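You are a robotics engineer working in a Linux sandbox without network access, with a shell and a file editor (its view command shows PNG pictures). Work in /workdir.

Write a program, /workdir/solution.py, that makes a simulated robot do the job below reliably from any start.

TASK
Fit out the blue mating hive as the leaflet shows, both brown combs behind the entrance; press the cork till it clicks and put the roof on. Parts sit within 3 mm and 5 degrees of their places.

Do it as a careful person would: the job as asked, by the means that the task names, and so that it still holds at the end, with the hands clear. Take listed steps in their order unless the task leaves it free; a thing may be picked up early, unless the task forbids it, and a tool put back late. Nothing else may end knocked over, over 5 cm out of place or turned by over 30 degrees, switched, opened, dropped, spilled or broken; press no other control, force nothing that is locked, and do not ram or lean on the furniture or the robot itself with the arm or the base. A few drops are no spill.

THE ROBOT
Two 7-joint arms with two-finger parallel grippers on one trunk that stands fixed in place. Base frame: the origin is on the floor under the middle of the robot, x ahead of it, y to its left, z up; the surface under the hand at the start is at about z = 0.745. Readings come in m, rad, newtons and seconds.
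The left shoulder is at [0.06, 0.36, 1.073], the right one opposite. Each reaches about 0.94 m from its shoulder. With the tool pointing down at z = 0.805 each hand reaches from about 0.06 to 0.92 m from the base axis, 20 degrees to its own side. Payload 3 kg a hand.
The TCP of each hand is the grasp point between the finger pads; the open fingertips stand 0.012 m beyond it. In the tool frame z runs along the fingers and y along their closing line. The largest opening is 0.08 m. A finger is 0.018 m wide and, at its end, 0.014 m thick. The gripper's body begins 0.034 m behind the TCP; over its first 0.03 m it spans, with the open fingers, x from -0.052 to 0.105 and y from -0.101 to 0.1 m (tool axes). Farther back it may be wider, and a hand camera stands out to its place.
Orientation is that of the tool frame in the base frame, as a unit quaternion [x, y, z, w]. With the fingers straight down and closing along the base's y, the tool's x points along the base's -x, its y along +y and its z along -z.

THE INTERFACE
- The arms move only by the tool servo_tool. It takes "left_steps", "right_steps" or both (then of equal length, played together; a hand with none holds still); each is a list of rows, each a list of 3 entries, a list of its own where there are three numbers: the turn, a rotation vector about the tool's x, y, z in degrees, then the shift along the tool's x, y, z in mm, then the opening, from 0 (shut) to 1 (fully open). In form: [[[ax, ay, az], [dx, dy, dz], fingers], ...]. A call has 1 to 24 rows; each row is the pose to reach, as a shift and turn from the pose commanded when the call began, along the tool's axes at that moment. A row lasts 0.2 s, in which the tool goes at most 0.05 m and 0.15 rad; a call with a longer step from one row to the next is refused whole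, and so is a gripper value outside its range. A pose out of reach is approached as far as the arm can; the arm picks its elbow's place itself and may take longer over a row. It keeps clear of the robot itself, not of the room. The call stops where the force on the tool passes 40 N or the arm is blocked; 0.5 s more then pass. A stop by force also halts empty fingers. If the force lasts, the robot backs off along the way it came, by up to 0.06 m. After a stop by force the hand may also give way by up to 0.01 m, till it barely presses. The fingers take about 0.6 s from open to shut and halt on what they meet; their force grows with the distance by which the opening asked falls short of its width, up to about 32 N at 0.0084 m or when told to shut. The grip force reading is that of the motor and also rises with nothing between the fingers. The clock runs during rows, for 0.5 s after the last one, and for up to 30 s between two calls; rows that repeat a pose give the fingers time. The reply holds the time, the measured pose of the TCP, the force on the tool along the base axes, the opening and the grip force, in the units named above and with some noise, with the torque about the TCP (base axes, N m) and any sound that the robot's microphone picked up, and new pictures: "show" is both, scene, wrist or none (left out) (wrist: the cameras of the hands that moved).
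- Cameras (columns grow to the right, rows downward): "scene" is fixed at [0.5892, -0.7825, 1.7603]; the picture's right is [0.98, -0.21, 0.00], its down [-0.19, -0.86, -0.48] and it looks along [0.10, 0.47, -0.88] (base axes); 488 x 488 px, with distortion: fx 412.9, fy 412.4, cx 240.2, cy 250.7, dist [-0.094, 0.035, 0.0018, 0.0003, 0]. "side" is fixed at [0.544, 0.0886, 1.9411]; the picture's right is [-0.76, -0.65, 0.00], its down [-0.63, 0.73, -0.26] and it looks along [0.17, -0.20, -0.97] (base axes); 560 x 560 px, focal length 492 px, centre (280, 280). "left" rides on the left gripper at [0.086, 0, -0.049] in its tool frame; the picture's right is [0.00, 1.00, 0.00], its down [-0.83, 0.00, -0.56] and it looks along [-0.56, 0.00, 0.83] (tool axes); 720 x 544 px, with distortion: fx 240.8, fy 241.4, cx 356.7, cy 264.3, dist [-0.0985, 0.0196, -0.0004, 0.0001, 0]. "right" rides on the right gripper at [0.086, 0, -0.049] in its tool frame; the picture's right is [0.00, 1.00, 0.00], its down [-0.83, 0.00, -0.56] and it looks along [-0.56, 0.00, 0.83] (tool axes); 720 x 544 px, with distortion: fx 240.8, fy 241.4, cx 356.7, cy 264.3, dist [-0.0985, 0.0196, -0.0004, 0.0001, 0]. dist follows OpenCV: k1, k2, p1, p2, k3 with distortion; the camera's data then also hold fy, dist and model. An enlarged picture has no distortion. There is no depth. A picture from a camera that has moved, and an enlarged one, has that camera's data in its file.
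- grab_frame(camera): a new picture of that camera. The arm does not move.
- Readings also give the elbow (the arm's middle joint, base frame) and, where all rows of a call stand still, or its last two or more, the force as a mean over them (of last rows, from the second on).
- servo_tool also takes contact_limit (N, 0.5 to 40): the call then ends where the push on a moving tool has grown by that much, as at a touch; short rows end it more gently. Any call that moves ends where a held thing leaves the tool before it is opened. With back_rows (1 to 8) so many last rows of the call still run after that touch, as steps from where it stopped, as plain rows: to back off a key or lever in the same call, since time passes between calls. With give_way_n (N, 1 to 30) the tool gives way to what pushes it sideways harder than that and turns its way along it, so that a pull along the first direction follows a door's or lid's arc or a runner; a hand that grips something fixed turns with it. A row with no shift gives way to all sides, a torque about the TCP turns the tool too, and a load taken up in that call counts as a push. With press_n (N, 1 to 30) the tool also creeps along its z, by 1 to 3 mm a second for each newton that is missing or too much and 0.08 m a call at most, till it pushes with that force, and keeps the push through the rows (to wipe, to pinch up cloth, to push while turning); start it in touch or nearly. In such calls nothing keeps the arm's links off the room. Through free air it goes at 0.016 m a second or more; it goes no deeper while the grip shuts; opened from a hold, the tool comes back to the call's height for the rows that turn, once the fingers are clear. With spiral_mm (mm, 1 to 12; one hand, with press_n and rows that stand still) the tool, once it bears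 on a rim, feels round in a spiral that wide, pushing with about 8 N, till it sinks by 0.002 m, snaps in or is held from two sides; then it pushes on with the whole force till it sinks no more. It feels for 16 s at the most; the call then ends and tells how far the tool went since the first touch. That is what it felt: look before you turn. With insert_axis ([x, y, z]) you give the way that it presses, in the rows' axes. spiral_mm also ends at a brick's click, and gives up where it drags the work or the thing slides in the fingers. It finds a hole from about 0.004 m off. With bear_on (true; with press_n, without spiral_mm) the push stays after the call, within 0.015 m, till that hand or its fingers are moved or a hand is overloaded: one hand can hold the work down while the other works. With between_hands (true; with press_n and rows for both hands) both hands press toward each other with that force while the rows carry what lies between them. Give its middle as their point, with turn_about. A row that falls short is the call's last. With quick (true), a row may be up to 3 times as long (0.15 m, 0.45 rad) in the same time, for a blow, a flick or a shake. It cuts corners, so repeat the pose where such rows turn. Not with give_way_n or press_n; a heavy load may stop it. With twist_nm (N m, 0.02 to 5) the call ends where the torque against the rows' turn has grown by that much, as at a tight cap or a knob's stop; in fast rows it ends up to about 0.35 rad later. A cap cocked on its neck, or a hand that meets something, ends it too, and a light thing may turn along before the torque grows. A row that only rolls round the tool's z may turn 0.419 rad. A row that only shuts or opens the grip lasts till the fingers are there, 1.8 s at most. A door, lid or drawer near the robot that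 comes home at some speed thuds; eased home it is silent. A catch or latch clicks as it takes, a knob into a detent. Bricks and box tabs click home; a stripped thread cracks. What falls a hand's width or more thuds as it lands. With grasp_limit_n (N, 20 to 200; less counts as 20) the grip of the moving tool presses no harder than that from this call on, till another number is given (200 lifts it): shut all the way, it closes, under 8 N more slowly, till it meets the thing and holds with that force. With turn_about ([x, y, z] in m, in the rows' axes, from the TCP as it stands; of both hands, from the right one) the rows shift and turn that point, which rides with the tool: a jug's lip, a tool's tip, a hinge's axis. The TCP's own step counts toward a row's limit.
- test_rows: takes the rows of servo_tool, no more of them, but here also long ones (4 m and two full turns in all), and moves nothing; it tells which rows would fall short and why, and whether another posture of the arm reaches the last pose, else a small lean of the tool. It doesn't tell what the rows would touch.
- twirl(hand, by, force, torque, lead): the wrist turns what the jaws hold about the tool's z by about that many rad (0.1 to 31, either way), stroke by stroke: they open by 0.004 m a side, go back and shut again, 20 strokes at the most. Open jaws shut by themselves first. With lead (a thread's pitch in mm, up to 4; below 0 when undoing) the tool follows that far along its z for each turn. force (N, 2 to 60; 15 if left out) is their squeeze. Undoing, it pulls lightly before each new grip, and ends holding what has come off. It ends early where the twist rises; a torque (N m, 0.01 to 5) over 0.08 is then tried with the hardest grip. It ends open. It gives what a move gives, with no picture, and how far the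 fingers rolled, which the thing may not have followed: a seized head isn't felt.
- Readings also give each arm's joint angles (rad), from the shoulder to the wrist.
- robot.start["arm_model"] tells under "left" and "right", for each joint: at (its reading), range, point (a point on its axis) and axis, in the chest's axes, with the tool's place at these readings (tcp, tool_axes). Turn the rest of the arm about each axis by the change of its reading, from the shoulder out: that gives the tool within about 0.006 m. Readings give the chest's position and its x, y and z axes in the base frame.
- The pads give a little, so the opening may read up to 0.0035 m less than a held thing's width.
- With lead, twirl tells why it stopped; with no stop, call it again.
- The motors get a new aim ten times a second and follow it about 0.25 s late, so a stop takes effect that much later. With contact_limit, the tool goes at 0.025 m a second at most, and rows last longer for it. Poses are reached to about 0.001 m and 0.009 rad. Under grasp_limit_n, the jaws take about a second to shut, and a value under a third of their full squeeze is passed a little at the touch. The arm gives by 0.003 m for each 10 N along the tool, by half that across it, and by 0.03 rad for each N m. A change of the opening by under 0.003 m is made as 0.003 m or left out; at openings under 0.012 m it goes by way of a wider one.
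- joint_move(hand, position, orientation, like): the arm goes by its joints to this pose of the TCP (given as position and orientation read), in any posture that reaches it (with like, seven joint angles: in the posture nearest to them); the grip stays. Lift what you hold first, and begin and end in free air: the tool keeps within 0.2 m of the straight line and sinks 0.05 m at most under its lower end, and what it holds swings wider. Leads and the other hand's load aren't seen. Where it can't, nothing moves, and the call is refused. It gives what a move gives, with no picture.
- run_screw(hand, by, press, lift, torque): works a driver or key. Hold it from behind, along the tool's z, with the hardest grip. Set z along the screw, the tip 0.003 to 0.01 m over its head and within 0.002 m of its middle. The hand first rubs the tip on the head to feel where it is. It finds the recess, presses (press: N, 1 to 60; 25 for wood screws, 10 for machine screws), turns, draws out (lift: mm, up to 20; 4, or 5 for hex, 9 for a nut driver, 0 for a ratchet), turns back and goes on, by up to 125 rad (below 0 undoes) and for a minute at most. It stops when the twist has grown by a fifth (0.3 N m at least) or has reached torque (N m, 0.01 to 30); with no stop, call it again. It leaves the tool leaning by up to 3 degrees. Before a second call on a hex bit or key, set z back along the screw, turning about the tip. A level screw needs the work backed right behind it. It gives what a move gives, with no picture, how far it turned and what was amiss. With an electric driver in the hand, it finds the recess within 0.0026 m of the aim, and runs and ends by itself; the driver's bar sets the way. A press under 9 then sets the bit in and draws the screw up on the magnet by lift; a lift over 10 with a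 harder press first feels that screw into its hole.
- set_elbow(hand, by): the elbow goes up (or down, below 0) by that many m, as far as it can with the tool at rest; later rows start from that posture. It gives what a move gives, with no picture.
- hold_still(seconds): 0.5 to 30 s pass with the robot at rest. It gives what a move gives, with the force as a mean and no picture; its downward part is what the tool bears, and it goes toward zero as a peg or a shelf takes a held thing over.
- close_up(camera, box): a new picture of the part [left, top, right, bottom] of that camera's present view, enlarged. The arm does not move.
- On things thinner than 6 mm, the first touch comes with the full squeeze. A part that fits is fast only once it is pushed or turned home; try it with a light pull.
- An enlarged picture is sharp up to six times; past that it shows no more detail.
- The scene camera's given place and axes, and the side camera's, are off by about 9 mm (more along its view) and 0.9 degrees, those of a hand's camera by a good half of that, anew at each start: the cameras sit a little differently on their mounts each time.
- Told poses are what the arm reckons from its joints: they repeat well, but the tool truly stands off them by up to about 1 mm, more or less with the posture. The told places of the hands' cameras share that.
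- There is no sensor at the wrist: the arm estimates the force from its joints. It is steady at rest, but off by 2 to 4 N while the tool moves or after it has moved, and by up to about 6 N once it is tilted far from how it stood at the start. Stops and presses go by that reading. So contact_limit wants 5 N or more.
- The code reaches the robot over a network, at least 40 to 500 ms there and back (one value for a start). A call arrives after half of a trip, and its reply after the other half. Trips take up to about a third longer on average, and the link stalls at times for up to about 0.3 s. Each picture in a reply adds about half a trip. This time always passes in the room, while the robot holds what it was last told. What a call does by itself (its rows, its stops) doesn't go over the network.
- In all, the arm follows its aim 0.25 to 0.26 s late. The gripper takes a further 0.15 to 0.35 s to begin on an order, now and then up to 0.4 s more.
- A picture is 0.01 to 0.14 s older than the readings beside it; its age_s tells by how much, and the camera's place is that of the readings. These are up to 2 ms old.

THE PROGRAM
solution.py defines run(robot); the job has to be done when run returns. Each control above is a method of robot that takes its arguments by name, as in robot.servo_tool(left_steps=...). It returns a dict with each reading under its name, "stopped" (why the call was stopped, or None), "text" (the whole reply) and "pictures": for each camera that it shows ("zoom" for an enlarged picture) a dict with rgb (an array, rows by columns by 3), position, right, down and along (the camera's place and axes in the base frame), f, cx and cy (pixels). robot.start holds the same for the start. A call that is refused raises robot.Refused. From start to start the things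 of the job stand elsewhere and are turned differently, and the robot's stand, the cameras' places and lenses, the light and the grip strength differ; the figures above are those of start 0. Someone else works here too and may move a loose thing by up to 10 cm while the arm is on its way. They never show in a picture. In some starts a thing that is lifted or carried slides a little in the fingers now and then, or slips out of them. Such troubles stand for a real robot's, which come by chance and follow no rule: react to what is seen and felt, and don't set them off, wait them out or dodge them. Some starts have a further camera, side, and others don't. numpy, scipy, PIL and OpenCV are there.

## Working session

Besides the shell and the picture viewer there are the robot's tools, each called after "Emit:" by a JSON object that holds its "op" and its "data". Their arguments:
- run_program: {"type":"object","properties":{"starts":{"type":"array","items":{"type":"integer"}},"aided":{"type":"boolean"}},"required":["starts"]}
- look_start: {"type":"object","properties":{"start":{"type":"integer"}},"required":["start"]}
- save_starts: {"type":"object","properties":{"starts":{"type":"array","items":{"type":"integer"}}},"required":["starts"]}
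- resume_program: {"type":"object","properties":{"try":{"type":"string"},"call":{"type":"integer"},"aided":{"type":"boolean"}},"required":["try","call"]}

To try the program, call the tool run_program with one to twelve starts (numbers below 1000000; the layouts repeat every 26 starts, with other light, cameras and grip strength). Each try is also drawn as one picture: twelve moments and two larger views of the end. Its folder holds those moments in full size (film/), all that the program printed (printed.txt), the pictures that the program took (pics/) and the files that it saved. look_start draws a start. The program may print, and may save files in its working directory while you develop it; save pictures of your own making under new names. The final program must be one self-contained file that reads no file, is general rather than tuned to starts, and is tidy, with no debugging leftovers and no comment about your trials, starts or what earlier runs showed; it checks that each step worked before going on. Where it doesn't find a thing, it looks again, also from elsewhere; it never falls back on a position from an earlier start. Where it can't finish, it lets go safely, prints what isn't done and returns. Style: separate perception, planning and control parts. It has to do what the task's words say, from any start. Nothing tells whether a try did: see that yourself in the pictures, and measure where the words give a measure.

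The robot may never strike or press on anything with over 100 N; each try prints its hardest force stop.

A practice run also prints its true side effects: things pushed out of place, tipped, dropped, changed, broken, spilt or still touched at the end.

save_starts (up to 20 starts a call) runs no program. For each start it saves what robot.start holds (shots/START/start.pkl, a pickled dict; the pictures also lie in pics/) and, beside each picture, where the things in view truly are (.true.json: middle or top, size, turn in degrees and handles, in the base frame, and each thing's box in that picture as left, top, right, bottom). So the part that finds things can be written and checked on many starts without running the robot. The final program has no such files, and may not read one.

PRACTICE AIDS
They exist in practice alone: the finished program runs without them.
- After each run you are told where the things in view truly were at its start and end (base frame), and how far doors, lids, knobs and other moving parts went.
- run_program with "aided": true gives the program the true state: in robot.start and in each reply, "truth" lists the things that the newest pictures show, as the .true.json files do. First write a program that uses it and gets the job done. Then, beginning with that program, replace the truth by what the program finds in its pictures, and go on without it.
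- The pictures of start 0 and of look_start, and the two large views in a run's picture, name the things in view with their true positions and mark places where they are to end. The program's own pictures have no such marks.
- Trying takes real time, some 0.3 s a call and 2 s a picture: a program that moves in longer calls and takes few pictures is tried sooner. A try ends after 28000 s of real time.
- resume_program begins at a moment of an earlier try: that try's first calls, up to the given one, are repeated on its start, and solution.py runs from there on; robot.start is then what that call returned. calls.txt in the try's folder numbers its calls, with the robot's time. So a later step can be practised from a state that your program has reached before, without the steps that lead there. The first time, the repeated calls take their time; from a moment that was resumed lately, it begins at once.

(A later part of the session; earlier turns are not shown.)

View /tmp/m.jpg

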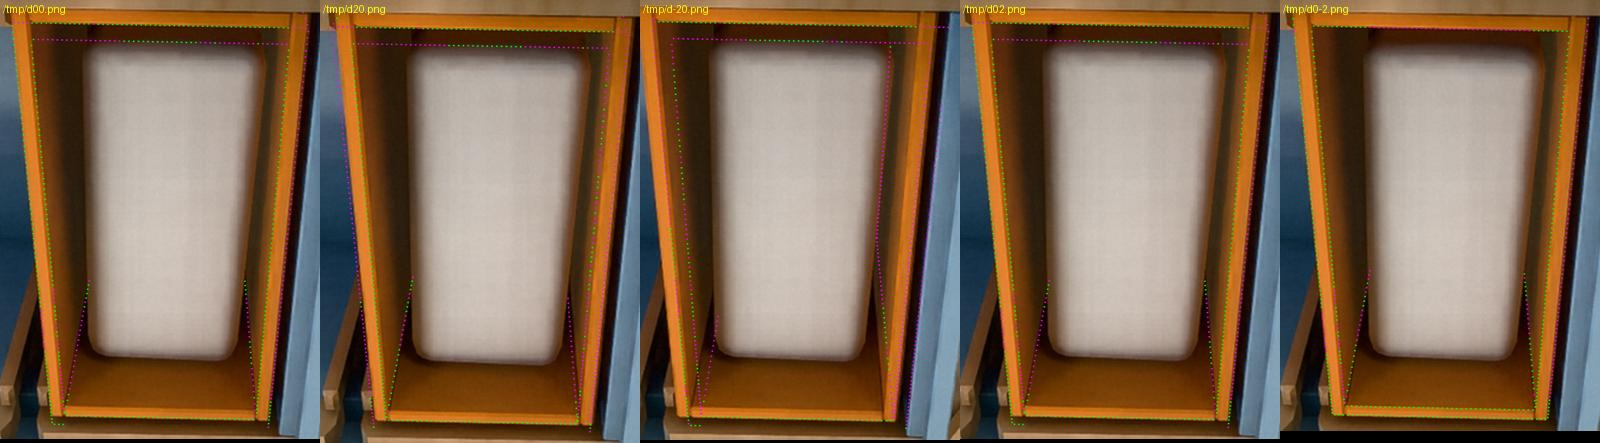

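```bash
cd /workdir; wc -l src/*.py; cat src/e_world.py
```

```text
   250 src/a_geometry.py
   262 src/b_models.py
   293 src/c_fitting.py
   302 src/d_finding.py
   325 src/e_world.py
   135 src/f_kinematics.py
   190 src/g1_room.py
   210 src/g2_grasps.py
   149 src/g3_pushes.py
   228 src/g4_tight.py
   156 src/h_arm.py
   213 src/i_mover.py
   198 src/j_skills.py
   185 src/k_job.py
  3096 total
# ======================================================================================
# Perception, part 3: keeping track of the things
# ======================================================================================

HIVE_TOP = TABLE + KINDS["hive"].solid.high[2]
FAIR_SUPPORT, GOOD_SUPPORT = 0.38, 0.62
SLIPS = (((0, -8, 8, -18, 18, -30, 30), (0, -7, 7), (0, 7)),        # swings (degrees), slides and sinkings (mm)
         ((0, -7, 7, -15, 15, -26, 26), (-30, -22, -14, 0, 14, 22, 30), (-7, 3, 13)))
LEAST_WORTH = 40                # with fewer pixels of edge in view, a thing counts as hidden


class World:
    """What is known to stand on the table."""

    def __init__(self):
        self.bodies = {}
        self.bases = {}         # for each part that sits in another: that one
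        self.unsure = set()     # things that may no longer be where they were seen
        self.table = None       # the sides of an area that is surely table top

    def __getitem__(self, name):
        return self.bodies[name]

    def riders(self, name):
        return [part for rider, base in self.bases.items() if base == name for part in (rider, *self.riders(rider))]

    def root(self, name):
        return self.root(self.bases[name]) if name in self.bases else name

    def without(self, *names):
        return [body for name, body in self.bodies.items() if name not in names]

    def whole(self, name):
        """A thing as one body with the parts that sit in it."""
        back, parts = inverse(self[name].pose), [self[part] for part in (name, *self.riders(name))]
        return Body(name, Solid(piece.at(back @ part.pose) for part in parts for piece in part.solid.pieces),
                    self[name].pose)

    def put(self, name, at):
        """Note a thing's pose; what sits in it goes along."""
        if name in self.bodies:
            change = at @ inverse(self[name].pose)
            for rider in self.riders(name):
                self.bodies[rider] = body_of(rider, change @ self[rider].pose)
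        self.bodies[name] = body_of(name, at)

    def copy(self):
        twin = World()
        twin.bodies, twin.bases, twin.table = dict(self.bodies), dict(self.bases), self.table
        return twin

    def mark_table(self):
        """Take the area between the large things, as they stand now, for table top."""
        points = [body.corners if KINDS[name].on_table else body.middle
                  for name, body in self.bodies.items() if KINDS[name].on_table or KINDS[name].lid]
        self.table = ConvexHull(np.vstack(points)[:, :2]).equations

    def overhang(self, points):
        """How far each point lies outside the known table top."""
        return (points[..., :2] @ self.table[:, :2].T + self.table[:, 2]).max(-1)

    def table_spots(self):
        grid = np.array(list(itertools.product(*map(np.arange, *WORK_AREA, [15 * MM] * 2), [TABLE])))
        return grid[self.overhang(grid) < -10 * MM]

    def take(self, name):
        self.bases.pop(name, None)
        return self.bodies.pop(name)

    def goal(self, where):
        return self[where.base].pose @ where.seat if where.base else where.seat

    def stands(self, name):
        return STANDS.get(KINDS[name], []) if "frame board" in self.bodies else []

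    def near_its_place(self, name):
        where = LEAFLET.get(name)
        if not where or not {name, where.base} <= self.bodies.keys():
            return False
        return norm((self[name].middle - self[name].at(self.goal(where)).middle)[:2]) < 30 * MM

    @property
    def ceiling(self):
        """The height above which the way is free."""
        return max([HIVE_TOP, *(body.corners[:, 2].max() for body in self.bodies.values())])


def leeway_of(name):
    """How far a thing may stand off the pose noted for it, in a close look."""
    return doubt(4, 1, 0.3, 3) if KINDS[name].on_table else doubt(4, 2, 3, 4)


def fit_near(body, views, others):
    """The best fit of a known thing close to its pose."""
    if KINDS[body.name].on_table:
        body = body.at(upright(*body.pose[:2, 3], TABLE, yaw_of(body.pose)))
    narrow, wide = (Estimate(body, leeway_of(body.name)) for _ in range(2))
    fit([narrow], views, others, (2, 1.5, 1, 0.6, 0.5))
    fit([wide], views, others, (6, 4, 2, 1, 0.6, 0.5))
    return wide if wide.found_worth > 1.05 * narrow.found_worth else narrow


def search(world, name, views, hints=(), decoys=()):
    """The best fit of a thing anywhere in the views, or None; the hive is judged with the parts that sit in it."""
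    others = world.without(name, *world.riders(name))
    found = recognise(name, views, [*others, *decoys], hints)
    if found and name == "hive" and world.riders(name):
        whole, poses = world.whole(name), (*hints, found.body.pose, found.body.pose @ pose(rot(EZ, np.pi)))
        best = max((fit_near(whole.at(at), views, others) for at in poses), key=lambda e: e.found_worth * e.support)
        laden = world.copy()
        laden.put(name, best.body.pose)
        return fit_near(laden[name], views, laden.without(name))
    return found


def credible(world, estimate, strictness):
    """Whether a fit is borne out well enough, and lies where the thing can."""
    body, kind = estimate.body, KINDS[estimate.body.name]
    sunk = kind.plain and estimate.support < GOOD_SUPPORT and clearance(body, world.without()) < -8 * MM
    if sunk or trespasses(body, world.without()) or not in_work_area(body.middle):
        return False
    return min(estimate.support / kind.least_support, estimate.found_worth / LEAST_WORTH) >= strictness


def locate(world, name, views, strictness=1.0, decoys=()):
    """Look for a thing in its place and its stands, then anywhere in the views; notes it and gives its support."""
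    noted = [world[name].pose] if name in world.bodies else []
    if world.near_its_place(name) and sits(world, name, LEAFLET[name], views, FAIR_SUPPORT):
        return GOOD_SUPPORT
    stands = [world.goal(stand) for stand in world.stands(name)]
    likely = stands + noted if world.near_its_place(name) or world.riders(name) else stands
    best = best_fit(name, likely, views, world.without(name), leeway_of(name))
    if best and (best.support < FAIR_SUPPORT or best.found_worth < LEAST_WORTH):
        best = None
    if not best or best.support < GOOD_SUPPORT:
        found = search(world, name, views, noted, decoys)
        if not best or (found and found.support > best.support + 0.1 and not alike(
                name, found.body.pose, best.body.pose, 10 * MM, 30 * DEG)):
            best = found
    if not best or not credible(world, best, strictness):
        return 0.0
    world.put(name, best.body.pose)
    world.bases.pop(name, None)
    if any(alike(name, best.body.pose, stand, 8 * MM) for stand in stands):
        world.bases[name] = "frame board"
    elif world.near_its_place(name):
        settle(world, name, LEAFLET[name])
    return best.support


def follow(world, name, views):
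    """Whether a thing may still stand where it was noted; if it shows there, its pose is made more exact."""
    near = fit_near(world[name], views, world.without(name))
    if near.expected_worth < LEAST_WORTH:
        return True
    if near.support < GOOD_SUPPORT and world.root(name) in (name, "frame board"):
        far = search(world, name, views)
        if (far and far.support > max(near.assent + 0.1, KINDS[name].least_support)
                and far.found_worth > near.found_worth and not alike(name, far.body.pose, near.body.pose, 8 * MM)):
            if not KINDS[name].on_table or alike(name, far.body.pose, near.body.pose, 0.15, 60 * DEG):
                world.put(name, far.body.pose)
            return False
    if near.assent >= FAIR_SUPPORT:
        world.put(name, near.body.pose)
    return near.assent >= FAIR_SUPPORT


def fit_with_play(body, views, others):
    """The pose of a part that lies level in its seat, a millimetre or two off the given pose."""
    fits = [Estimate(body.at(body.pose @ shift(x * MM, y * MM)), doubt(1.5, 0.05, 0.05, 1.5))
            for x, y in ((0, 0), (2, 0), (-2, 0), (0, 2), (0, -2))]
    for estimate in fits:
        fit([estimate], views, others, (2, 1.5, 1, 0.6, 0.5))
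    return max(fits, key=lambda estimate: estimate.found_worth)


def follow_base(world, name, views):
    """Like follow, for a thing that others go into and that may itself sit, with some play, in the hive."""
    root = world.root(name)
    there = follow(world, root, views)
    if name != root:
        estimate = fit_with_play(world[name], views, world.without(name))
        if estimate.assent >= FAIR_SUPPORT and (there or estimate.found_worth > LEAST_WORTH):
            world.put(name, estimate.body.pose)
            return True
    return there


def support_in(view, body):
    estimate = Estimate(body, doubt(0.1, 0.1, 0.1, 0.1))
    fit([estimate], [view], (), (0.6,))
    return estimate.support


def agree(mount, sightings):
    """Set a mount so that its views show one upright thing; each comes with the thing's pose in its camera's axes."""
    def misfit(values):
        mount.error, back = values[:6] * mount.doubt, inverse(upright(*values[6:8] * MM, TABLE, values[8] * DEG))
        offs = [back @ view.camera @ seen for view, seen in sightings]
        return np.concatenate([values[:6], *(np.r_[off[:3, 3] / MM, rotvec(off) / (0.3 * DEG)] for off in offs)])

    starts = [view.told @ seen for view, seen in sightings]
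    best = min((least_squares(misfit, np.r_[np.zeros(6), at[:2, 3] / MM, yaw_of(at) / DEG], loss="cauchy", f_scale=3)
                for at in starts), key=lambda result: result.cost).x
    mount.error = best[:6] * mount.doubt
    return upright(*best[6:8] * MM, TABLE, best[8] * DEG)


def fit_mount(mount, hive, near_views, far_views):
    """Set a camera's mount from its views of the hive; gives the hive as they show it, or None if they don't."""
    mount.error, sightings = np.zeros(6), []
    for view in near_views:
        guesses = [hive.pose, *interleaved(edge_guesses(KINDS["hive"], [view], ()))]
        found = best_fit("hive", guesses, [view], (), doubt(20, 8, 1.5, 10))
        if found.support > FAIR_SUPPORT:
            sightings.append((view, inverse(view.told) @ found.body.pose))
    if not sightings or len(near_views) < 2:
        return None
    estimate, results = Estimate(hive.at(agree(mount, sightings)), doubt(15, 0.05, 0.02, 5)), []
    for views in (near_views, near_views + far_views):
        for _ in range(2):
            fit([estimate], views, (), (5, 3, 2, 1.2, 0.7, 0.6), [mount], 300)
        results.append((min(support_in(view, estimate.body) for view in near_views), estimate.body.pose, mount.error))
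    support, at, mount.error = results[int(results[1][0] > 0.9 * results[0][0])]
    if support < 0.5:
        mount.error = np.zeros(6)
        return None
    return hive.at(at)


def pin(view, body, others):
    """Move a view's camera a little, so that it agrees with a body's noted pose; tells whether it then does."""
    view.told, view.mount = view.camera, Mount([1.5 * MM] * 3, 0.25 * DEG)
    estimate = Estimate(body, doubt(0.02, 0.02, 0.01, 0.01))
    fit([estimate], [view], others, (5, 3, 2, 1, 0.7, 0.6), [view.mount])
    return estimate.assent >= FAIR_SUPPORT


def fit_load(load, tool, views, others):
    """The pose of the part in the fingers, where it may have slid or swung about their closing line."""
    def fitted(guess, reaches, count=350):
        leeway = np.array([2 * MM, 0.5 * MM, 2.5 * MM, 1 * DEG, 4 * DEG, 1 * DEG])
        estimate = Estimate(load.at(guess), leeway, tool[:3, :3], apply(inverse(guess), tool[:3, 3]))
        fit([estimate], views, others, reaches, count=count)
        return estimate

    def ranked(estimates):
        return sorted(estimates, key=lambda estimate: -estimate.found_worth * estimate.support)

    wide, close = max(load.solid.radius / MM / 10, 5), (5, 3, 2, 1, 0.6, 0.4)
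    best = unmoved = fitted(load.pose, close)
    for swings, slides, sinks in SLIPS:
        if best.support < GOOD_SUPPORT:
            guesses = [moved(tool @ pose(rot(EY, swing * DEG), EX * slide * MM) @ inverse(tool) @ load.pose,
                             -EZ * sink * MM) for swing, slide, sink in itertools.product(swings, slides, sinks)]
            rough = ranked(fitted(guess, (wide, wide, 4, 2), 120) for guess in guesses
                           if least_gap(tool[None, :3, 3], [load.at(guess)]) < 9 * MM)
            best = ranked([best, *(fitted(estimate.body.pose, close) for estimate in rough[:5])])[0]
    return best if best.support > unmoved.support + 0.1 else unmoved


def is_down(body, seat):
    """Whether a part has gone all the way down into a seat, whose walls then hold it in place."""
    level = abs((body.middle - body.at(seat).middle)[2]) < 2.2 * MM
    plumb = abs(body.pose[:3, 2] @ seat[:3, 2]) > np.cos(4 * DEG)
    return level and plumb and alike(body.name, body.pose, seat, 8 * MM, 9 * DEG)


def settle(world, name, where):
    """Note whether a part is down in a place; if so it lies level there, off its seat only by its play."""
    body, seat = world[name], world.goal(where)
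    world.bases.pop(name, None)
    if is_down(body, seat):
        twin = min(twins_of(name, seat), key=lambda twin: angle_between(twin, body.pose))
        level = body.at(twin @ pose(rot(EZ, yaw_of(inverse(twin) @ body.pose))))
        world.put(name, moved(level.pose, (body.middle - level.middle) * (1, 1, 0)))
        world.bases[name] = where.base


def fit_pale_top(body, views, walls):
    """The pose of a pale part between darker walls, where its edges are soft, from the patch that its top makes."""
    solid = body.solid
    spans = [np.arange(-half - 4 * MM, half + 4.3 * MM, 0.7 * MM) for half in solid.high[:2]]
    grid = np.array(list(itertools.product(*spans, [solid.high[2] - 1.5 * MM])))
    points, pale, seen = apply(body.pose, grid), np.zeros(len(grid)), np.zeros(len(grid))
    for view in views:
        pixels, ways = view.project(points), np.linalg.norm(points - view.camera[:3, 3], axis=1)
        shown = view.inside(pixels) & (view.hits(pixels, walls[0], walls[1:])[0] > ways + 1 * MM)
        if shown.any():
            rgb = view.sample(view.smooth, pixels[shown])
            white = max(np.percentile(rgb.min(1), 70), 0.45 * np.percentile(rgb.max(1), 70), 1)
            pale[shown] += ramp(rgb.min(1) / white, 0.15, 0.45)
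            seen += shown

    def change(values):
        return upright(*values[:2] * MM, 0, values[2] * DEG)

    def patch(values):
        return seen * ramp(solid.gaps(apply(inverse(change(values)), grid), 1 * MM), 0.8 * MM, -0.6 * MM)
    best = least_squares(lambda values: np.r_[patch(values) - pale, 0.3 * values], np.zeros(3)).x
    common, either = np.minimum(patch(best), pale).sum(), np.maximum(patch(best), pale).sum() + 1
    return Estimate(body.at(body.pose @ change(best)), doubt(1, 0, 0, 1), expected_worth=either / 10,
                    found_worth=either / 10 * (common / either) ** 5)


def fit_seated(world, name, where, views):
    """The pose of a part that was let go at a place: in its seat, unless it is plainly higher up or aslant."""
    seat, middle, others = world.goal(where), KINDS[name].solid.centre, world.without(name)
    seated = (fit_pale_top if where.roomy else fit_with_play)(body_of(name, seat), views, others)
    guesses = [moved(seat, EZ * height) for height in (0, 6 * MM, 13 * MM, where.entry)]
    guesses += [moved(seat, EZ * 6 * MM) @ pose(rot(axis, angle * DEG), middle) @ shift(*-middle)
                for axis in (EX, EY) for angle in (-14, 14)]
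    caught = best_fit(name, guesses, views, others, doubt(4, 4, 6, 6))
    return caught if caught and caught.support > max(seated.support + 0.1, FAIR_SUPPORT) else seated


def sits(world, name, where, views, least_support):
    """Whether a part that was let go at a place has gone down into it; notes its pose if it shows there."""
    follow_base(world, where.base, views)
    estimate = fit_seated(world, name, where, views)
    if estimate.support <= least_support and colour_share(estimate.body, views, world.without(), 0.7) <= 0.5:
        return False
    world.put(name, estimate.body.pose)
    settle(world, name, where)
    return name in world.bases
```

```bash
cd /workdir; cat src/g3_pushes.py
```

```text
# ======================================================================================
# Planning, part 4: pressing on things and moving them along the table
# ======================================================================================

TELLING_PARTS = ("feeder", "excluder", "yellow frame 1", "gate", "inner cover", "cell holder", "cork", "roof")


def fingertip_poses(arm, relief, point):
    """Tool poses that set the shut fingertips on a point, and their costs."""
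    slants = [(0, 0), (10, 0), *itertools.product((20, 30, 40, 48, 54), (0, -25, 25))]
    bearing = arm.chain.bearing(point)
    directions = [rot(EZ, bearing + aside * DEG) @ rot(EY, -lean * DEG) @ -EZ for lean, aside in slants]
    tools = np.array([tool_pose(point, heading * DEG, direction)
                      for direction in directions for heading in range(0, 360, 15)])
    tips = apply_all(tools, finger_solid(0).points)
    lowest = tips[..., 2] < tips[..., 2].min(1, keepdims=True) + 0.5 * MM
    tools[:, :3, 3] += point - (tips * lowest[..., None]).sum(1) / lowest.sum(1, keepdims=True)
    high = tools.copy()
    high[:, 2, 3] = HIVE_TOP + 0.085
    able = arm.chain.reaches(tools, relief) & arm.chain.reaches(high) & (relief.gripper_rise(tools, 0, 1) < 3 * MM)
    tight = relief.gripper_rise(tools, 0, 6) > 5 * MM
    return tools, np.where(able, arm.chain.strain(tools) + 2 * tight, np.inf)


def fingertip_pose(arms, relief, point):
    """The arm and the tool pose that best set the shut fingertips on a point."""
    options = [(costs.min(), arm, tools[costs.argmin()]) for arm in arms
               for tools, costs in [fingertip_poses(arm, relief, point)]]
    cost, arm, tool = min(options, key=lambda option: option[0])
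    if np.isinf(cost):
        raise Setback("no hand can get at it")
    return arm, tool


def way_into_reach(arms, body, least=0.0):
    """The arm nearest to a thing, and the way toward it that brings the thing into easy reach."""
    arm = min(arms, key=lambda arm: arm.chain.span(body.middle))
    return arm, -rot(EZ, arm.chain.bearing(body.middle)) @ EX * max(arm.chain.span(body.middle) - EASY_SPAN, least)


def slides_freely(world, name, way):
    body = world[name]
    path = poses_at(moved(body.pose, EZ * 3 * MM), np.linspace(0.1, 1, 10)[:, None] * way)
    points = apply_all(path, body.solid.skin(body.solid.radius / 8))
    return least_gap(points, world.without(name, *world.riders(name))) > 0


def headings_of(world):
    """Directions all round, among them those along and across the rack."""
    rack = yaw_of(world["frame board"].pose) if "frame board" in world.bodies else 0
    return rack + np.arange(0, 360, 15) * DEG


def ways_out(world, arm, name, lengths):
    """The ways along which a thing can slide to a handier place, and the cost of each place; the best first."""
    middle, relief = world[name].middle, Relief(world.without(name, *world.riders(name)))
    ways = np.array([rot(EZ, heading) @ EX * length for heading in headings_of(world) for length in lengths])
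    costs = awkwardness(relief, arm, middle + ways)
    good = ((costs < awkwardness(relief, arm, middle) - 0.3)
            & (world.overhang(middle + ways) < max(world.overhang(middle), -10 * MM)))
    order = [k for k in np.argsort(costs) if good[k] and slides_freely(world, name, ways[k])]
    return ways[order], costs[order]


def leading_spots(body, way):
    """Points on a thing's top, a little short of the edge that goes ahead along this way."""
    points = body.middle + np.arange(0, body.solid.radius, 4 * MM)[:, None] * unit(way)
    points[:, 2] = Relief([body]).under(points)
    on_top = points[body.solid.gaps(apply(inverse(body.pose), points), 5 * MM) < 1 * MM]
    return on_top[np.argsort(np.abs(np.arange(len(on_top)) - (len(on_top) - 6)))[:11:2]]


def plan_drag(world, arms, name):
    """The arm, its pose for pressing on a thing's top, and the way along which the thing is to trail it; or None."""
    relief, others = Relief(world.without()), Relief(world.without(name, *world.riders(name)))
    arm, straight = way_into_reach(arms, world[name], 25 * MM)
    for way in [straight] if KINDS[name].lid else ways_out(world, arm, name, (0.03, 0.06, 0.1, 0.15))[0][:12]:
        for point in leading_spots(world[name], way):
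            tools, costs = fingertip_poses(arm, relief, point)
            for share in (0.25, 0.5, 0.75, 1):
                able = np.flatnonzero(np.isfinite(costs))
                onward = shift(*share * way) @ tools[able]
                if len(able):
                    costs[able[(others.gripper_rise(onward, 0, 3) > 0) | ~arm.chain.reaches(onward, others)]] = np.inf
            if np.isfinite(costs.min()):
                return arm, tools[costs.argmin()], way
    return None


def plan_centring(world, name):
    """A spot on a seated part's top and the way to slide it, if the part lies off the middle of its seat."""
    body, seat = world[name], world.goal(LEAFLET[name])
    way, angle = offset_of(name, body.pose, seat)
    if way < 1.7 * MM and angle < 3 * DEG:
        return None
    now = min(twins_of(name, body.pose), key=lambda twin: angle_between(twin, seat))
    spots = body.solid.high * [(0, share, 1) for share in ((-0.6, 0.6) if angle > 2.5 * DEG else (0,))]
    ways = (apply(seat, spots) - apply(now, spots)) * (1, 1, 0)
    best = np.linalg.norm(ways, axis=1).argmax()
    return apply(now, spots[best]), ways[best]


def trouble_with(world, arms, at):
    """How hard the parts that are still to come would be to fit with the hive at this pose."""
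    sketch, total = world.copy(), 0.0
    sketch.put("hive", at)
    for name, where in LEAFLET.items():
        if name in TELLING_PARTS and name in sketch.bodies and sketch.bases.get(name) != where.base:
            planner, start = Planner(sketch, arms, name, where), sketch[name].pose
            if KINDS[name].lid:
                start = moved(start, way_into_reach(arms, sketch[name])[1])
            total += min(planner.onward(start), planner.endings.min() + 2 * REGRASP_COST, 50)
        sketch.put(name, sketch.goal(where))
        sketch.bases[name] = where.base
    return total


def hive_moves(world, arms):
    """For each of some turns, the roomiest pose in reach that the hive can be slid to; the easiest first."""
    hive, others = world["hive"], world.without("hive", *world.riders("hive"))
    drawn = [body.at(moved(body.pose, way_into_reach(arms, body)[1])) for body in others if KINDS[body.name].lid]
    relief, later = Relief(others), Relief(others + drawn)
    rim = hive.solid.skin(6 * MM)
    rim = rim[(rim[:, 2] < 5 * MM) & (np.abs(rim[:, :2]) > (0.11, 0.055)).any(1)] * (1, 1, 0)
    spots, moves = world.table_spots(), []
    for turn in np.array([0, -20, 20, -45, 45, -70, 70, -100, 100]) * DEG:
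        poses = poses_at(pose(rot(EZ, yaw_of(hive.pose) + turn)), spots)
        rims = apply_all(poses, rim)
        room = later.room(rims, 2 * MM).min(1)
        costs = (4 * remoteness(arms, spots) + 3 * ramp(room, 60 * MM, 0) + abs(turn)
                 + 3 * np.linalg.norm(spots - hive.pose[:3, 3], axis=1) + 9 * (room < 8 * MM))
        costs[world.overhang(rims).max(1) > 40 * MM] = np.inf
        for k in np.argsort(costs)[:min(np.isfinite(costs).sum(), 40)]:
            path = np.array([between(hive.pose, poses[k], share) for share in np.linspace(0.1, 1, 16)])
            if relief.under(apply_all(path, rim), 2).max() < TABLE + 2 * MM:
                moves.append((costs[k], poses[k]))
                break
    return [at for _, at in sorted(moves, key=lambda move: move[0])]


def plan_hive_move(world, arms, failed):
    """The leg that slides the hive to where the job is plainly easier, or None."""
    least, best = trouble_with(world, arms, world["hive"].pose) - REGRASP_COST, None
    for at in hive_moves(world, arms)[:6]:
        trouble = trouble_with(world, arms, at) + angle_between(at, world["hive"].pose)
        leg = Planner(world, arms, "hive", Place(None, at)).from_table(failed) if trouble < least else None
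        if leg:
            least, best = trouble, leg
    return best
```

```bash
cd /workdir; cat src/k_job.py
```

```text
# ======================================================================================
# The job: the leaflet's steps, each one checked
# ======================================================================================

MOST_TRIES = 16
MOST_SEARCHES = 2
MOST_NUDGES = 4


class Job:
    def __init__(self, robot):
        self.world = World()
        self.mover = Mover(robot, self.world)
        self.scout = Scout(self.mover)
        self.hands = Hands(self.scout)
        self.done = []
        self.failed = []        # grasps that came to nothing
        self.fumbles = 0        # setbacks with the present grip
        self.nudges = 0

    @property
    def loaded_arm(self):
        return next((arm for arm in self.mover.arms if arm.held), None)

    def refresh(self, name):
        """Find again whatever may have moved, and the part that is needed next."""
        world = self.world
        if name not in world.bodies and not self.loaded_arm:
            world.unsure.add(name)
        for other in SURVEY_ORDER:
            if other in world.unsure:
                self.scout.find(other)

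    def make_room(self):
        """Slide the hive to where the arms can do the rest of the job better; tells whether there is such a place."""
        leg = plan_hive_move(self.world, self.mover.arms, self.failed)
        if leg:
            self.failed.append(leg.grasp)
            self.hands.slide("hive", leg)
        return leg is not None

    def dig_out(self, name):
        """Draw, drag or push a part out of a tight spot, or lift away what hems it in; tells whether it can."""
        world, arms = self.world, self.mover.arms
        leg = plan_drawing_out(world, arms, name, self.failed)
        doubtful = leg is None or leg.cost > SURE_DRAW
        if doubtful and KINDS[name].solid.radius > 45 * MM and self.hands.drag(name):
            return True
        if doubtful and (shove := plan_shove(world, arms, name, self.failed)):
            self.failed.append(Grasp(inverse(world[name].pose) @ shove.tool, 0, 0))
            self.hands.shove(name, shove)
        elif doubtful and (clearing := plan_clearing(world, arms, name, self.failed)):
            self.hands.pick(*clearing)
            self.hands.put_aside(clearing[1].arm)
        elif leg:
            self.failed.append(leg.grasp)
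            self.hands.draw_out(name, leg)
        else:
            return False
        return True

    def unblock(self, name, planner):
        """Move a part that no grasp can take to its place, or else the hive."""
        world = self.world
        loose = name not in world.bases and not KINDS[name].lid and np.isfinite(planner.endings.min())
        far = way_into_reach(self.mover.arms, world[name])[1].any()
        if (loose and self.dig_out(name)) or (far and self.hands.drag(name)):
            return
        if world.near_its_place(name):
            self.hands.press(name)
            world.unsure.add(name)
        elif not (self.make_room() or self.hands.drag(name)):
            world.unsure.add(name)
            raise Setback("no hand can get at it")

    def carry(self, name):
        """Bring a part one leg nearer to its place."""
        planner, arm = Planner(self.world, self.mover.arms, name, LEAFLET[name]), self.loaded_arm
        if arm and (arm.held.name != name or (self.fumbles >= 2 and KINDS[name].rests)):
            return self.hands.put_aside(arm)
        leg = planner.from_hand(arm) if arm else planner.from_table(self.failed)
        if leg is None:
            return self.hands.put_aside(arm) if arm else self.unblock(name, planner)
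        if not arm:
            if KINDS[name].lid:
                self.scout.measure(leg.arm, "hive")
            self.failed.append(leg.grasp)
            self.fumbles = 0
            self.hands.pick(name, leg)
        self.hands.deliver(leg)
        self.failed.clear()
        if leg.where.base:
            self.scout.check_seat(leg.arm, name, leg.where)
        else:
            self.world.unsure.add(name)

    def recover(self):
        """After a setback: note a part that was lost, and draw the hands up."""
        for arm in self.mover.arms:
            if arm.held and not arm.holding:
                self.world.put(arm.held.name, set_down(arm.held.solid, arm.load.pose, TABLE + BOARD))
                self.world.unsure.add(arm.held.name)
                arm.held = None
            self.fumbles += arm.held is not None
            with contextlib.suppress(Setback):
                self.mover.rise(arm)

    def is_seated(self, name):
        return self.world.bases.get(name) == LEAFLET[name].base and name not in self.world.unsure

    def is_done(self, name):
        if not self.is_seated(name):
            return False
        if LEAFLET[name].roomy:
            return self.nudges >= MOST_NUDGES or plan_centring(self.world, name) is None
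        return name != "cork" or any(arm.clicked for arm in self.mover.arms)

    def bring_home(self, name):
        """Centre a seated part that has play, or press it in."""
        if LEAFLET[name].roomy:
            self.nudges += 1
            self.hands.centre(name)
        else:
            self.hands.press(name)

    def step(self, name):
        """Tells whether the part came to sit in its place."""
        if name in self.world.bodies and name not in self.world.bases and tilt_of(self.world[name].pose) > 15 * DEG:
            self.world.unsure.add(name)
        for arm in self.mover.arms:
            arm.clicked = False
        searches = 0
        for _ in range(MOST_TRIES):
            try:
                self.refresh(name)
                if not self.is_seated(name):
                    self.carry(name)
                elif not self.is_done(name):
                    self.bring_home(name)
            except Setback as setback:
                print(f"{name}: {setback}")
                searches += isinstance(setback, NotFound)
                self.recover()
            if self.is_done(name) or searches >= MOST_SEARCHES:
                break
        return self.is_done(name)

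    def prepare(self):
        """See to it that the hive stands well."""
        for _ in range(MOST_TRIES):
            try:
                self.refresh("hive")
                self.make_room()
                return
            except Setback as setback:
                print(f"hive: {setback}")
                self.recover()

    def run(self):
        self.scout.survey()
        self.prepare()
        for name in LEAFLET:
            if not self.step(name):
                break
            self.done.append(name)

    def finish(self):
        for arm in self.mover.arms:
            try:
                if arm.held:
                    self.hands.put_aside(arm)
                self.mover.park(arm)
            except Setback as setback:
                print(setback)
        missing = [name for name in LEAFLET if name not in self.done]
        print("Not done: " + ", ".join(missing) if missing else "The hive is fitted out.")


def run(robot):
    job = Job(robot)
    try:
        job.run()
    except Setback as setback:
        print(f"Stopped: {setback}")
    job.finish()
```

```bash
cd /workdir; cat src/j_skills.py; cat t65.py; cat t66.py; cat e043.txt | head -5; cat chk.py
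```

```text
# ======================================================================================
# Control, part 3: picking, inserting, pressing and dragging
# ======================================================================================

SIDESTEPS = np.array([(0, 0, 0), (0, 0, 0), (0.8, 0.8, 0), (-0.8, -0.8, 0), (0.8, -0.8, 0), (-0.8, 0.8, 0)]) * MM
PUSHES = (20, 30)   # N


class Hands:
    def __init__(self, scout):
        self.scout, self.mover, self.world = scout, scout.mover, scout.world

    def grip(self, arm, name, start, grasp):
        """Shut the jaws on a thing; start is the twin of its pose that the grasp refers to."""
        world = self.world
        hold = inverse(world[name].pose) @ start @ grasp.hold
        arm.opening = grasp.opening
        self.mover.travel(arm, start @ grasp.hold @ shift(z=-grasp.standoff))
        self.scout.sight(arm, name)
        world.unsure.add(name)
        self.mover.lower(arm, arm.aim_for(world[name].pose @ hold) @ shift(z=-grasp.standoff))
        self.scout.sight(arm, name)
        tool = arm.aim_for(world[name].pose @ hold)
        try:
            self.mover.grope(arm, [tool @ shift(z=-grasp.standoff), tool], 3.5 * MM)
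        except Setback:
            arm.set_fingers(grasp.opening + 6 * MM)     # frees whatever is wedged between them
            raise
        arm.set_fingers(0, grasp_limit_n=min(KINDS[name].squeeze, grasp.squeeze))
        arm.held, arm.grasp = body_of(name, inverse(grasp.hold)), grasp
        if not arm.holding:
            self.let_go(arm)
            raise Setback(f"the jaws missed the {name}")
        arm.source = arm.load.pose
        world.unsure.discard(name)

    def let_go(self, arm):
        arm.held = None
        arm.set_fingers(max(arm.grasp.opening, arm.width + 4 * MM))
        back = arm.aim @ shift(z=-STANDOFF)
        arm.move(creep(arm.aim, back, 8 * MM) + line(back, self.mover.over(arm, moved(back, EZ * 45 * MM))))

    def pick(self, name, leg):
        arm = leg.arm
        self.grip(arm, name, leg.start, leg.grasp)
        self.world.take(name)
        loose = moved(arm.aim, EZ * 20 * MM)
        arm.move(creep(arm.aim, loose, 5 * MM) + line(loose, self.mover.over(arm, loose)))

    def slide(self, name, leg):
        """Take a thing by its wall and slide it over the table to the leg's place."""
        arm, world = leg.arm, self.world
        self.grip(arm, name, leg.start, leg.grasp)
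        hold = inverse(world[name].pose) @ arm.aim
        try:
            arm.feel([at @ hold for at in creep(world[name].pose, leg.where.seat, 5 * MM)], 20)
        finally:
            world.put(name, arm.tool @ inverse(hold))
            world.unsure.add(name)
            self.let_go(arm)

    def draw_out(self, name, leg):
        """Take a part out of a tight spot and set it down in the open."""
        arm = leg.arm
        self.grip(arm, name, leg.start, leg.grasp)
        self.world.take(name)
        arm.feel(creep(arm.aim, arm.aim @ shift(z=-leg.grasp.standoff), 4 * MM), 12)
        if not arm.holding:
            raise Setback(f"the {name} slipped from the fingers")
        self.put_aside(arm)

    def put_aside(self, arm):
        """Set the part in the hand down on a roomy spot of the table."""
        name = arm.held.name
        tool = plan_setting_down(Planner(self.world, self.mover.arms, name, LEAFLET[name]), arm)
        self.mover.travel(arm, tool)
        arm.feel(creep(arm.aim, tool, 4 * MM))
        self.world.put(name, arm.load.pose)
        self.world.unsure.add(name)
        self.let_go(arm)

    def tool_for(self, arm, where, height):
        """The tool's pose that has the part this far above its seat."""
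        return moved(self.world.goal(where) @ inverse(arm.held.pose), EZ * height)

    def line_up(self, arm, where, height):
        """Bring the part to this height above its seat, and measure there how the two stand."""
        goal = self.tool_for(arm, where, height)
        if where.base:
            goal = moved(goal, self.world[where.base].pose[:3, :3] @ where.wide)
        if distance(goal, arm.aim) > 0.2 * MM:
            self.mover.lower(arm, goal)
        self.scout.take_aim(arm, where)

    def release_height(self, arm, where):
        """How far above the seat the fingers have room to open."""
        relief = Relief(self.world.without())
        rise = float(relief.gripper_rise(self.tool_for(arm, where, 0)[None], arm.grasp.opening, 1)[0])
        if rise > where.drop + 3 * MM:
            raise Setback(f"the {arm.held.name} has shifted in the fingers")
        return rise + 1 * MM if rise > 1 * MM else max(rise, 0.4 * MM)

    def deliver(self, leg):
        """Carry the part in the hand to the leg's place, put it in and let go."""
        arm, where, name = leg.arm, leg.where, leg.arm.held.name
        self.mover.travel(arm, self.tool_for(arm, where, where.entry + 20 * MM))
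        clear = HIVE_TOP + 12 * MM - body_of(name, self.world.goal(where)).corners[:, 2].min()
        if clear > where.entry + 25 * MM:
            self.line_up(arm, where, clear)
        for sidestep in SIDESTEPS:
            self.line_up(arm, where, max(where.entry, self.release_height(arm, where)) + 6 * MM)
            if self.insert(arm, where, sidestep):
                self.world.put(name, self.world.goal(where))
                self.let_go(arm)
                return
        if where.base:
            self.world.unsure.add(self.world.root(where.base))
        raise Setback(f"the {name} did not go in")

    def insert(self, arm, where, sidestep):
        """One straight way down to the seat; tells whether the part got there or fell, and draws it back if not."""
        rise = self.release_height(arm, where)
        heights = np.unique(np.maximum([where.entry + 4 * MM, where.entry - 6 * MM, rise + 4 * MM, rise], rise))[::-1]
        stops = [moved(arm.aim_for(self.tool_for(arm, where, height)), sidestep) for height in heights]
        arm.move(creep(arm.aim, stops[0], 2 * MM) + stops[:1])
        rows = []
        for start, end in zip(stops, stops[1:]):
            rows += creep(start, end, 1.5 * MM if start is stops[0] or end is stops[-1] else 5 * MM)
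        arm.feel(rows)
        if not arm.holding or arm.tool[2, 3] - self.tool_for(arm, where, rise)[2, 3] < (2.5 if where.base else 8) * MM:
            return True
        arm.move(creep(arm.aim, at_least(arm.aim, stops[0][2, 3] + 2 * MM), 4 * MM))
        return False

    def touch(self, arm, tool, name):
        """Set the shut fingertips on a thing, as at this pose; tells whether they met it."""
        arm.opening, hold = 0, inverse(self.world[name].pose) @ tool
        self.mover.travel(arm, tool)
        self.scout.sight(arm, self.world.root(name))
        tool = pose(tool[:3, :3], (self.world[name].pose @ hold)[:3, 3])
        self.mover.lower(arm, moved(tool, EZ * 6 * MM))
        return arm.feel(creep(arm.aim, moved(tool, -EZ * 11 * MM), 1.2 * MM), 6)

    def press(self, name):
        """Press a part down into its seat with the shut fingertips."""
        body = self.world[name]
        top = np.r_[body.middle[:2], body.corners[:, 2].max()]
        arm, tool = fingertip_pose(self.mover.arms, Relief(self.world.without()), top)
        if self.touch(arm, tool, name):
            for force in PUSHES:
                if not arm.clicked:
                    arm.bear_down([arm.aim] * 6, force)
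            if not arm.clicked:
                arm.feel(creep(arm.aim, moved(arm.aim, -EZ * 6 * MM), 0.4 * MM), 8)
            arm.ease_off()
        self.mover.rise(arm)

    def stroke(self, arm, tool, name, way, force):
        """Draw a thing along this way with the shut fingertips pressed on its top, as at this pose."""
        if self.touch(arm, tool, name):
            self.world.unsure.add(name)
            for share in (0, 0.5, 0.5) if norm(way) > 20 * MM else (0, 1):
                rows = creep(arm.aim, moved(arm.aim, share * way), min(norm(way) / 5, 3 * MM))
                arm.bear_down(rows + rows[-1:] * 2, force)
            self.world.put(name, moved(self.world[name].pose, way))
            arm.ease_off()
        self.mover.rise(arm)

    def drag(self, name):
        """Draw a thing to a handier place; tells whether a hand can get at it to do so."""
        plan = plan_drag(self.world, self.mover.arms, name)
        if plan:
            arm, tool, way = plan
            self.stroke(arm, tool, name, way, 8)
            self.world.unsure.add(name)
        return plan is not None

    def shove(self, name, shove):
        """Push a thing along the table with the side of the fingers."""
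        arm, start = shove.arm, shove.tool @ shift(z=-DRAW)
        arm.opening = shove.opening
        self.mover.travel(arm, start)
        self.scout.sight(arm, name)
        self.world.unsure.add(name)
        self.mover.lower(arm, arm.aim_for(start))
        self.mover.grope(arm, [arm.aim_for(shove.tool)], 3.5 * MM)
        arm.feel(creep(arm.aim, moved(arm.aim, shove.way), 3 * MM))
        self.world.put(name, moved(self.world[name].pose, (arm.tool - shove.tool)[:3, 3] * (1, 1, 0)))
        free = moved(arm.aim, -3 * MM * unit(shove.way))
        arm.move([free] + creep(free, free @ shift(z=-DRAW), 8 * MM))
        self.mover.rise(arm)

    def centre(self, name):
        """Slide a part toward the middle of its seat."""
        spot, way = plan_centring(self.world, name)
        arm, tool = fingertip_pose(self.mover.arms, Relief(self.world.without()), spot + way / 2)
        self.stroke(arm, moved(tool, -way / 2), name, way, 5)
        self.scout.check_seat(arm, name, LEAFLET[name])
from dev import *
import re,multiprocessing as mp
TR={}
for l in open('e043.txt'):
    s,*v=l.split();TR[s]=np.array(v,float).reshape(-1,4)
def job(s):
    run=f'043_start{s}';S=pickle.load(open(f'runs/{run}/snaps.pkl','rb'));lo=S['excluder']['n'];hi=S['gate']['n']
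    V,ms=runlog(run,lo-1,hi);out=[];rows=[]
    for n,v in V.items():
        w=v.world.copy()
        if not {'fondant','feeder'}<=w.bodies.keys(): continue
        px=v.project(w['feeder'].corners[w['feeder'].corners[:,2]>0.83])
        if not v.inside(px,3).all() or v.pixel_size(w['fondant'].middle)>0.5*MM: continue
        if not pin(v,w['hive'],w.without('hive')): continue
        H=w['hive'].pose
        f=fit_with_play(body_of('feeder',w.goal(LEAFLET['feeder'])),[v],w.without('feeder'));w.put('feeder',f.body.pose)
        seat=w.goal(LEAFLET['fondant']);e=fit_pale_top(body_of('fondant',seat),[v],w.without('fondant'))
        loc=lambda b:(apply(inverse(H),b.middle)[:2]/MM-(85,0))
        eye=(apply(inverse(H),v.camera[:3,3])/MM-(85,0,78)).round()
        if e.support>0.5 and f.support>0.3:
            rows.append(np.r_[loc(f.body),loc(e.body)]);out.append(f'   {n} eye {eye} feeder {loc(f.body).round(1)} {f.support:.2f} fondant {loc(e.body).round(1)} {e.support:.2f}')
    t=TR[s];a=np.radians(t[0,3]);R=np.array([[np.cos(a),-np.sin(a)],[np.sin(a),np.cos(a)]]);q=lambda k:((t[k,:2]-t[0,:2])@R+(-85,-12.5)).round(1)
    B={k:body_of(k,T) for k,T in S['excluder']['poses'].items()};n_=lambda k:(apply(inverse(B['hive'].pose),B[k].middle)[:2]/MM-(85,0)).round(1)
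    m=np.median(rows,0).round(1) if rows else None
    return '\n'.join([f'{s} true feeder {q(7)} fondant {q(8)} | noted {n_("feeder")} {n_("fondant")} | median of {len(rows)} {m}']+(out if s in sys.argv[1:] else []))
if __name__=='__main__':
    with mp.Pool(2) as p:
        for o in p.imap(job,sorted(TR)): print(o,flush=True)
from dev import *
import re
for d in sorted(glob.glob('runs/043*')+glob.glob('runs/040*')):
    run=os.path.basename(d);txt=open(d+'/printed.txt').read()
    st=[(int(m[1]),np.array(m[2].split(),float)) for m in re.finditer(r'\[(\d+) \d+s\] stroke fondant \[(.*?)\]',txt)]
    if not st: continue
    seats=[int(m[1]) for m in re.finditer(r'\[(\d+) \d+s\] SEAT fondant',txt)]
    V,ms=runlog(run,st[0][0],st[-1][0]+40)
    def state(n):
        w=V[min(k for k in V if k>n)].world;H=w['hive'].pose
        return H,[(apply(inverse(H),w[k].middle)[:2]/MM-(85,0)).round(1) for k in('feeder','fondant')]
    for n,way in st:
        H,a=state(n);_,b=state(min(s for s in seats if s>n))
        print(run,'before feeder',a[0],'fondant',a[1],'way',(way@H[:3,:3])[:2].round(1),'fondant moved',(b[1]-a[1]).round(1),'feeder moved',(b[0]-a[0]).round(1))
74 693 -106 795 -86 706 -106 799 -86 704 -74 799 -86 700 -42 799 -85 708 -138 799 -86 698 -10 799 -86 709 -156 795 -86 713 -190 795 -85 712 -189 790 -85 631 -64 779 -85 706 -106 849 -85 702 -58 838 89 706 -105 862 -85 712 -190 847 -69
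75 694 -49 795 165 783 -85 799 -15 721 -67 799 -15 751 -77 799 -15 690 -61 799 -15 659 -53 799 -15 641 -47 795 -15 610 -38 795 -15 611 -37 790 -15 754 -4 779 165 691 -61 849 165 735 -74 838 -77 691 -60 862 -15 609 -40 847 -62
76 710 -79 795 133 766 -157 799 -47 743 -135 799 -47 723 -110 799 -47 679 -64 799 -47 700 -87 799 -47 666 -49 795 -47 643 -28 795 133 644 -26 790 -48 785 -73 779 133 700 -89 849 133 732 -124 837 -70 701 -89 862 133 642 -27 847 -55
77 663 -180 795 -88 677 -212 799 -89 675 -148 799 -89 674 -116 799 -88 672 -85 799 -89 676 -180 799 -88 677 -231 795 -88 678 -263 795 91 678 -263 790 -87 603 -135 779 -88 675 -181 849 -88 674 -133 838 -79 676 -179 862 -88 678 -265 847 -93
78 718 -42 795 116 748 -132 799 -65 734 -104 799 -64 721 -74 799 -65 706 -46 799 -64 693 -17 799 -64 683 -1 795 -64 669 28 795 -65 672 30 790 -67 791 -59 779 116 707 -48 849 115 726 -91 838 -49 706 -47 862 -65 671 28 847 -59
"""python3 chk.py FILE: each line = start, then x y z yaw of hive, Y,B,B,Y,Y, excluder, feeder, fondant, gate, cover, holder, roof, cork"""
import sys,numpy as np
N='Y B B Y Y excluder feeder fondant gate cover holder roof cork'.split()
G={'Y':[(-95,0,799),(1,0,799),(33,0,799)],'B':[(-63,0,799),(-31,0,799)],'excluder':[(52,0,795)],'feeder':[(85,0,795)],'fondant':[(85,0,790)],
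   'gate':[(-47,-70.5,779)],'cover':[(0,0,849)],'holder':[(-47,0,838)],'roof':[(0,0,862)],'cork':[(85,0,847)]}
for l in open(sys.argv[1]):
    s,*v=l.split();v=np.array(v,float).reshape(-1,4);h=v[0];a=np.radians(h[3]);R=np.array([[np.cos(a),-np.sin(a)],[np.sin(a),np.cos(a)]])
    rows=[];used=[]
    for n,p in zip(N,v[1:]):
        q=np.r_[(p[:2]-h[:2])@R+(0,-12.5),p[2]];g=min(G[n],key=lambda g:np.linalg.norm(q-g));used.append((n,g))
        per=360 if n in('gate','cover') else 180;dy=0 if n in('holder','cork') else (p[3]-h[3]+per/2)%per-per/2
        rows.append((np.linalg.norm(q-g),n,(q-g).round(1),dy))
    rows.sort(key=lambda r:-r[0])
    print(s,'slots ok' if len(set(used))==13 else 'SLOT CLASH','| worst',', '.join(f'{r[1]} {r[0]:.1f} {r[2].tolist()}' for r in rows[:2]),'| worst turn',max(abs(r[3]) for r in rows))
```

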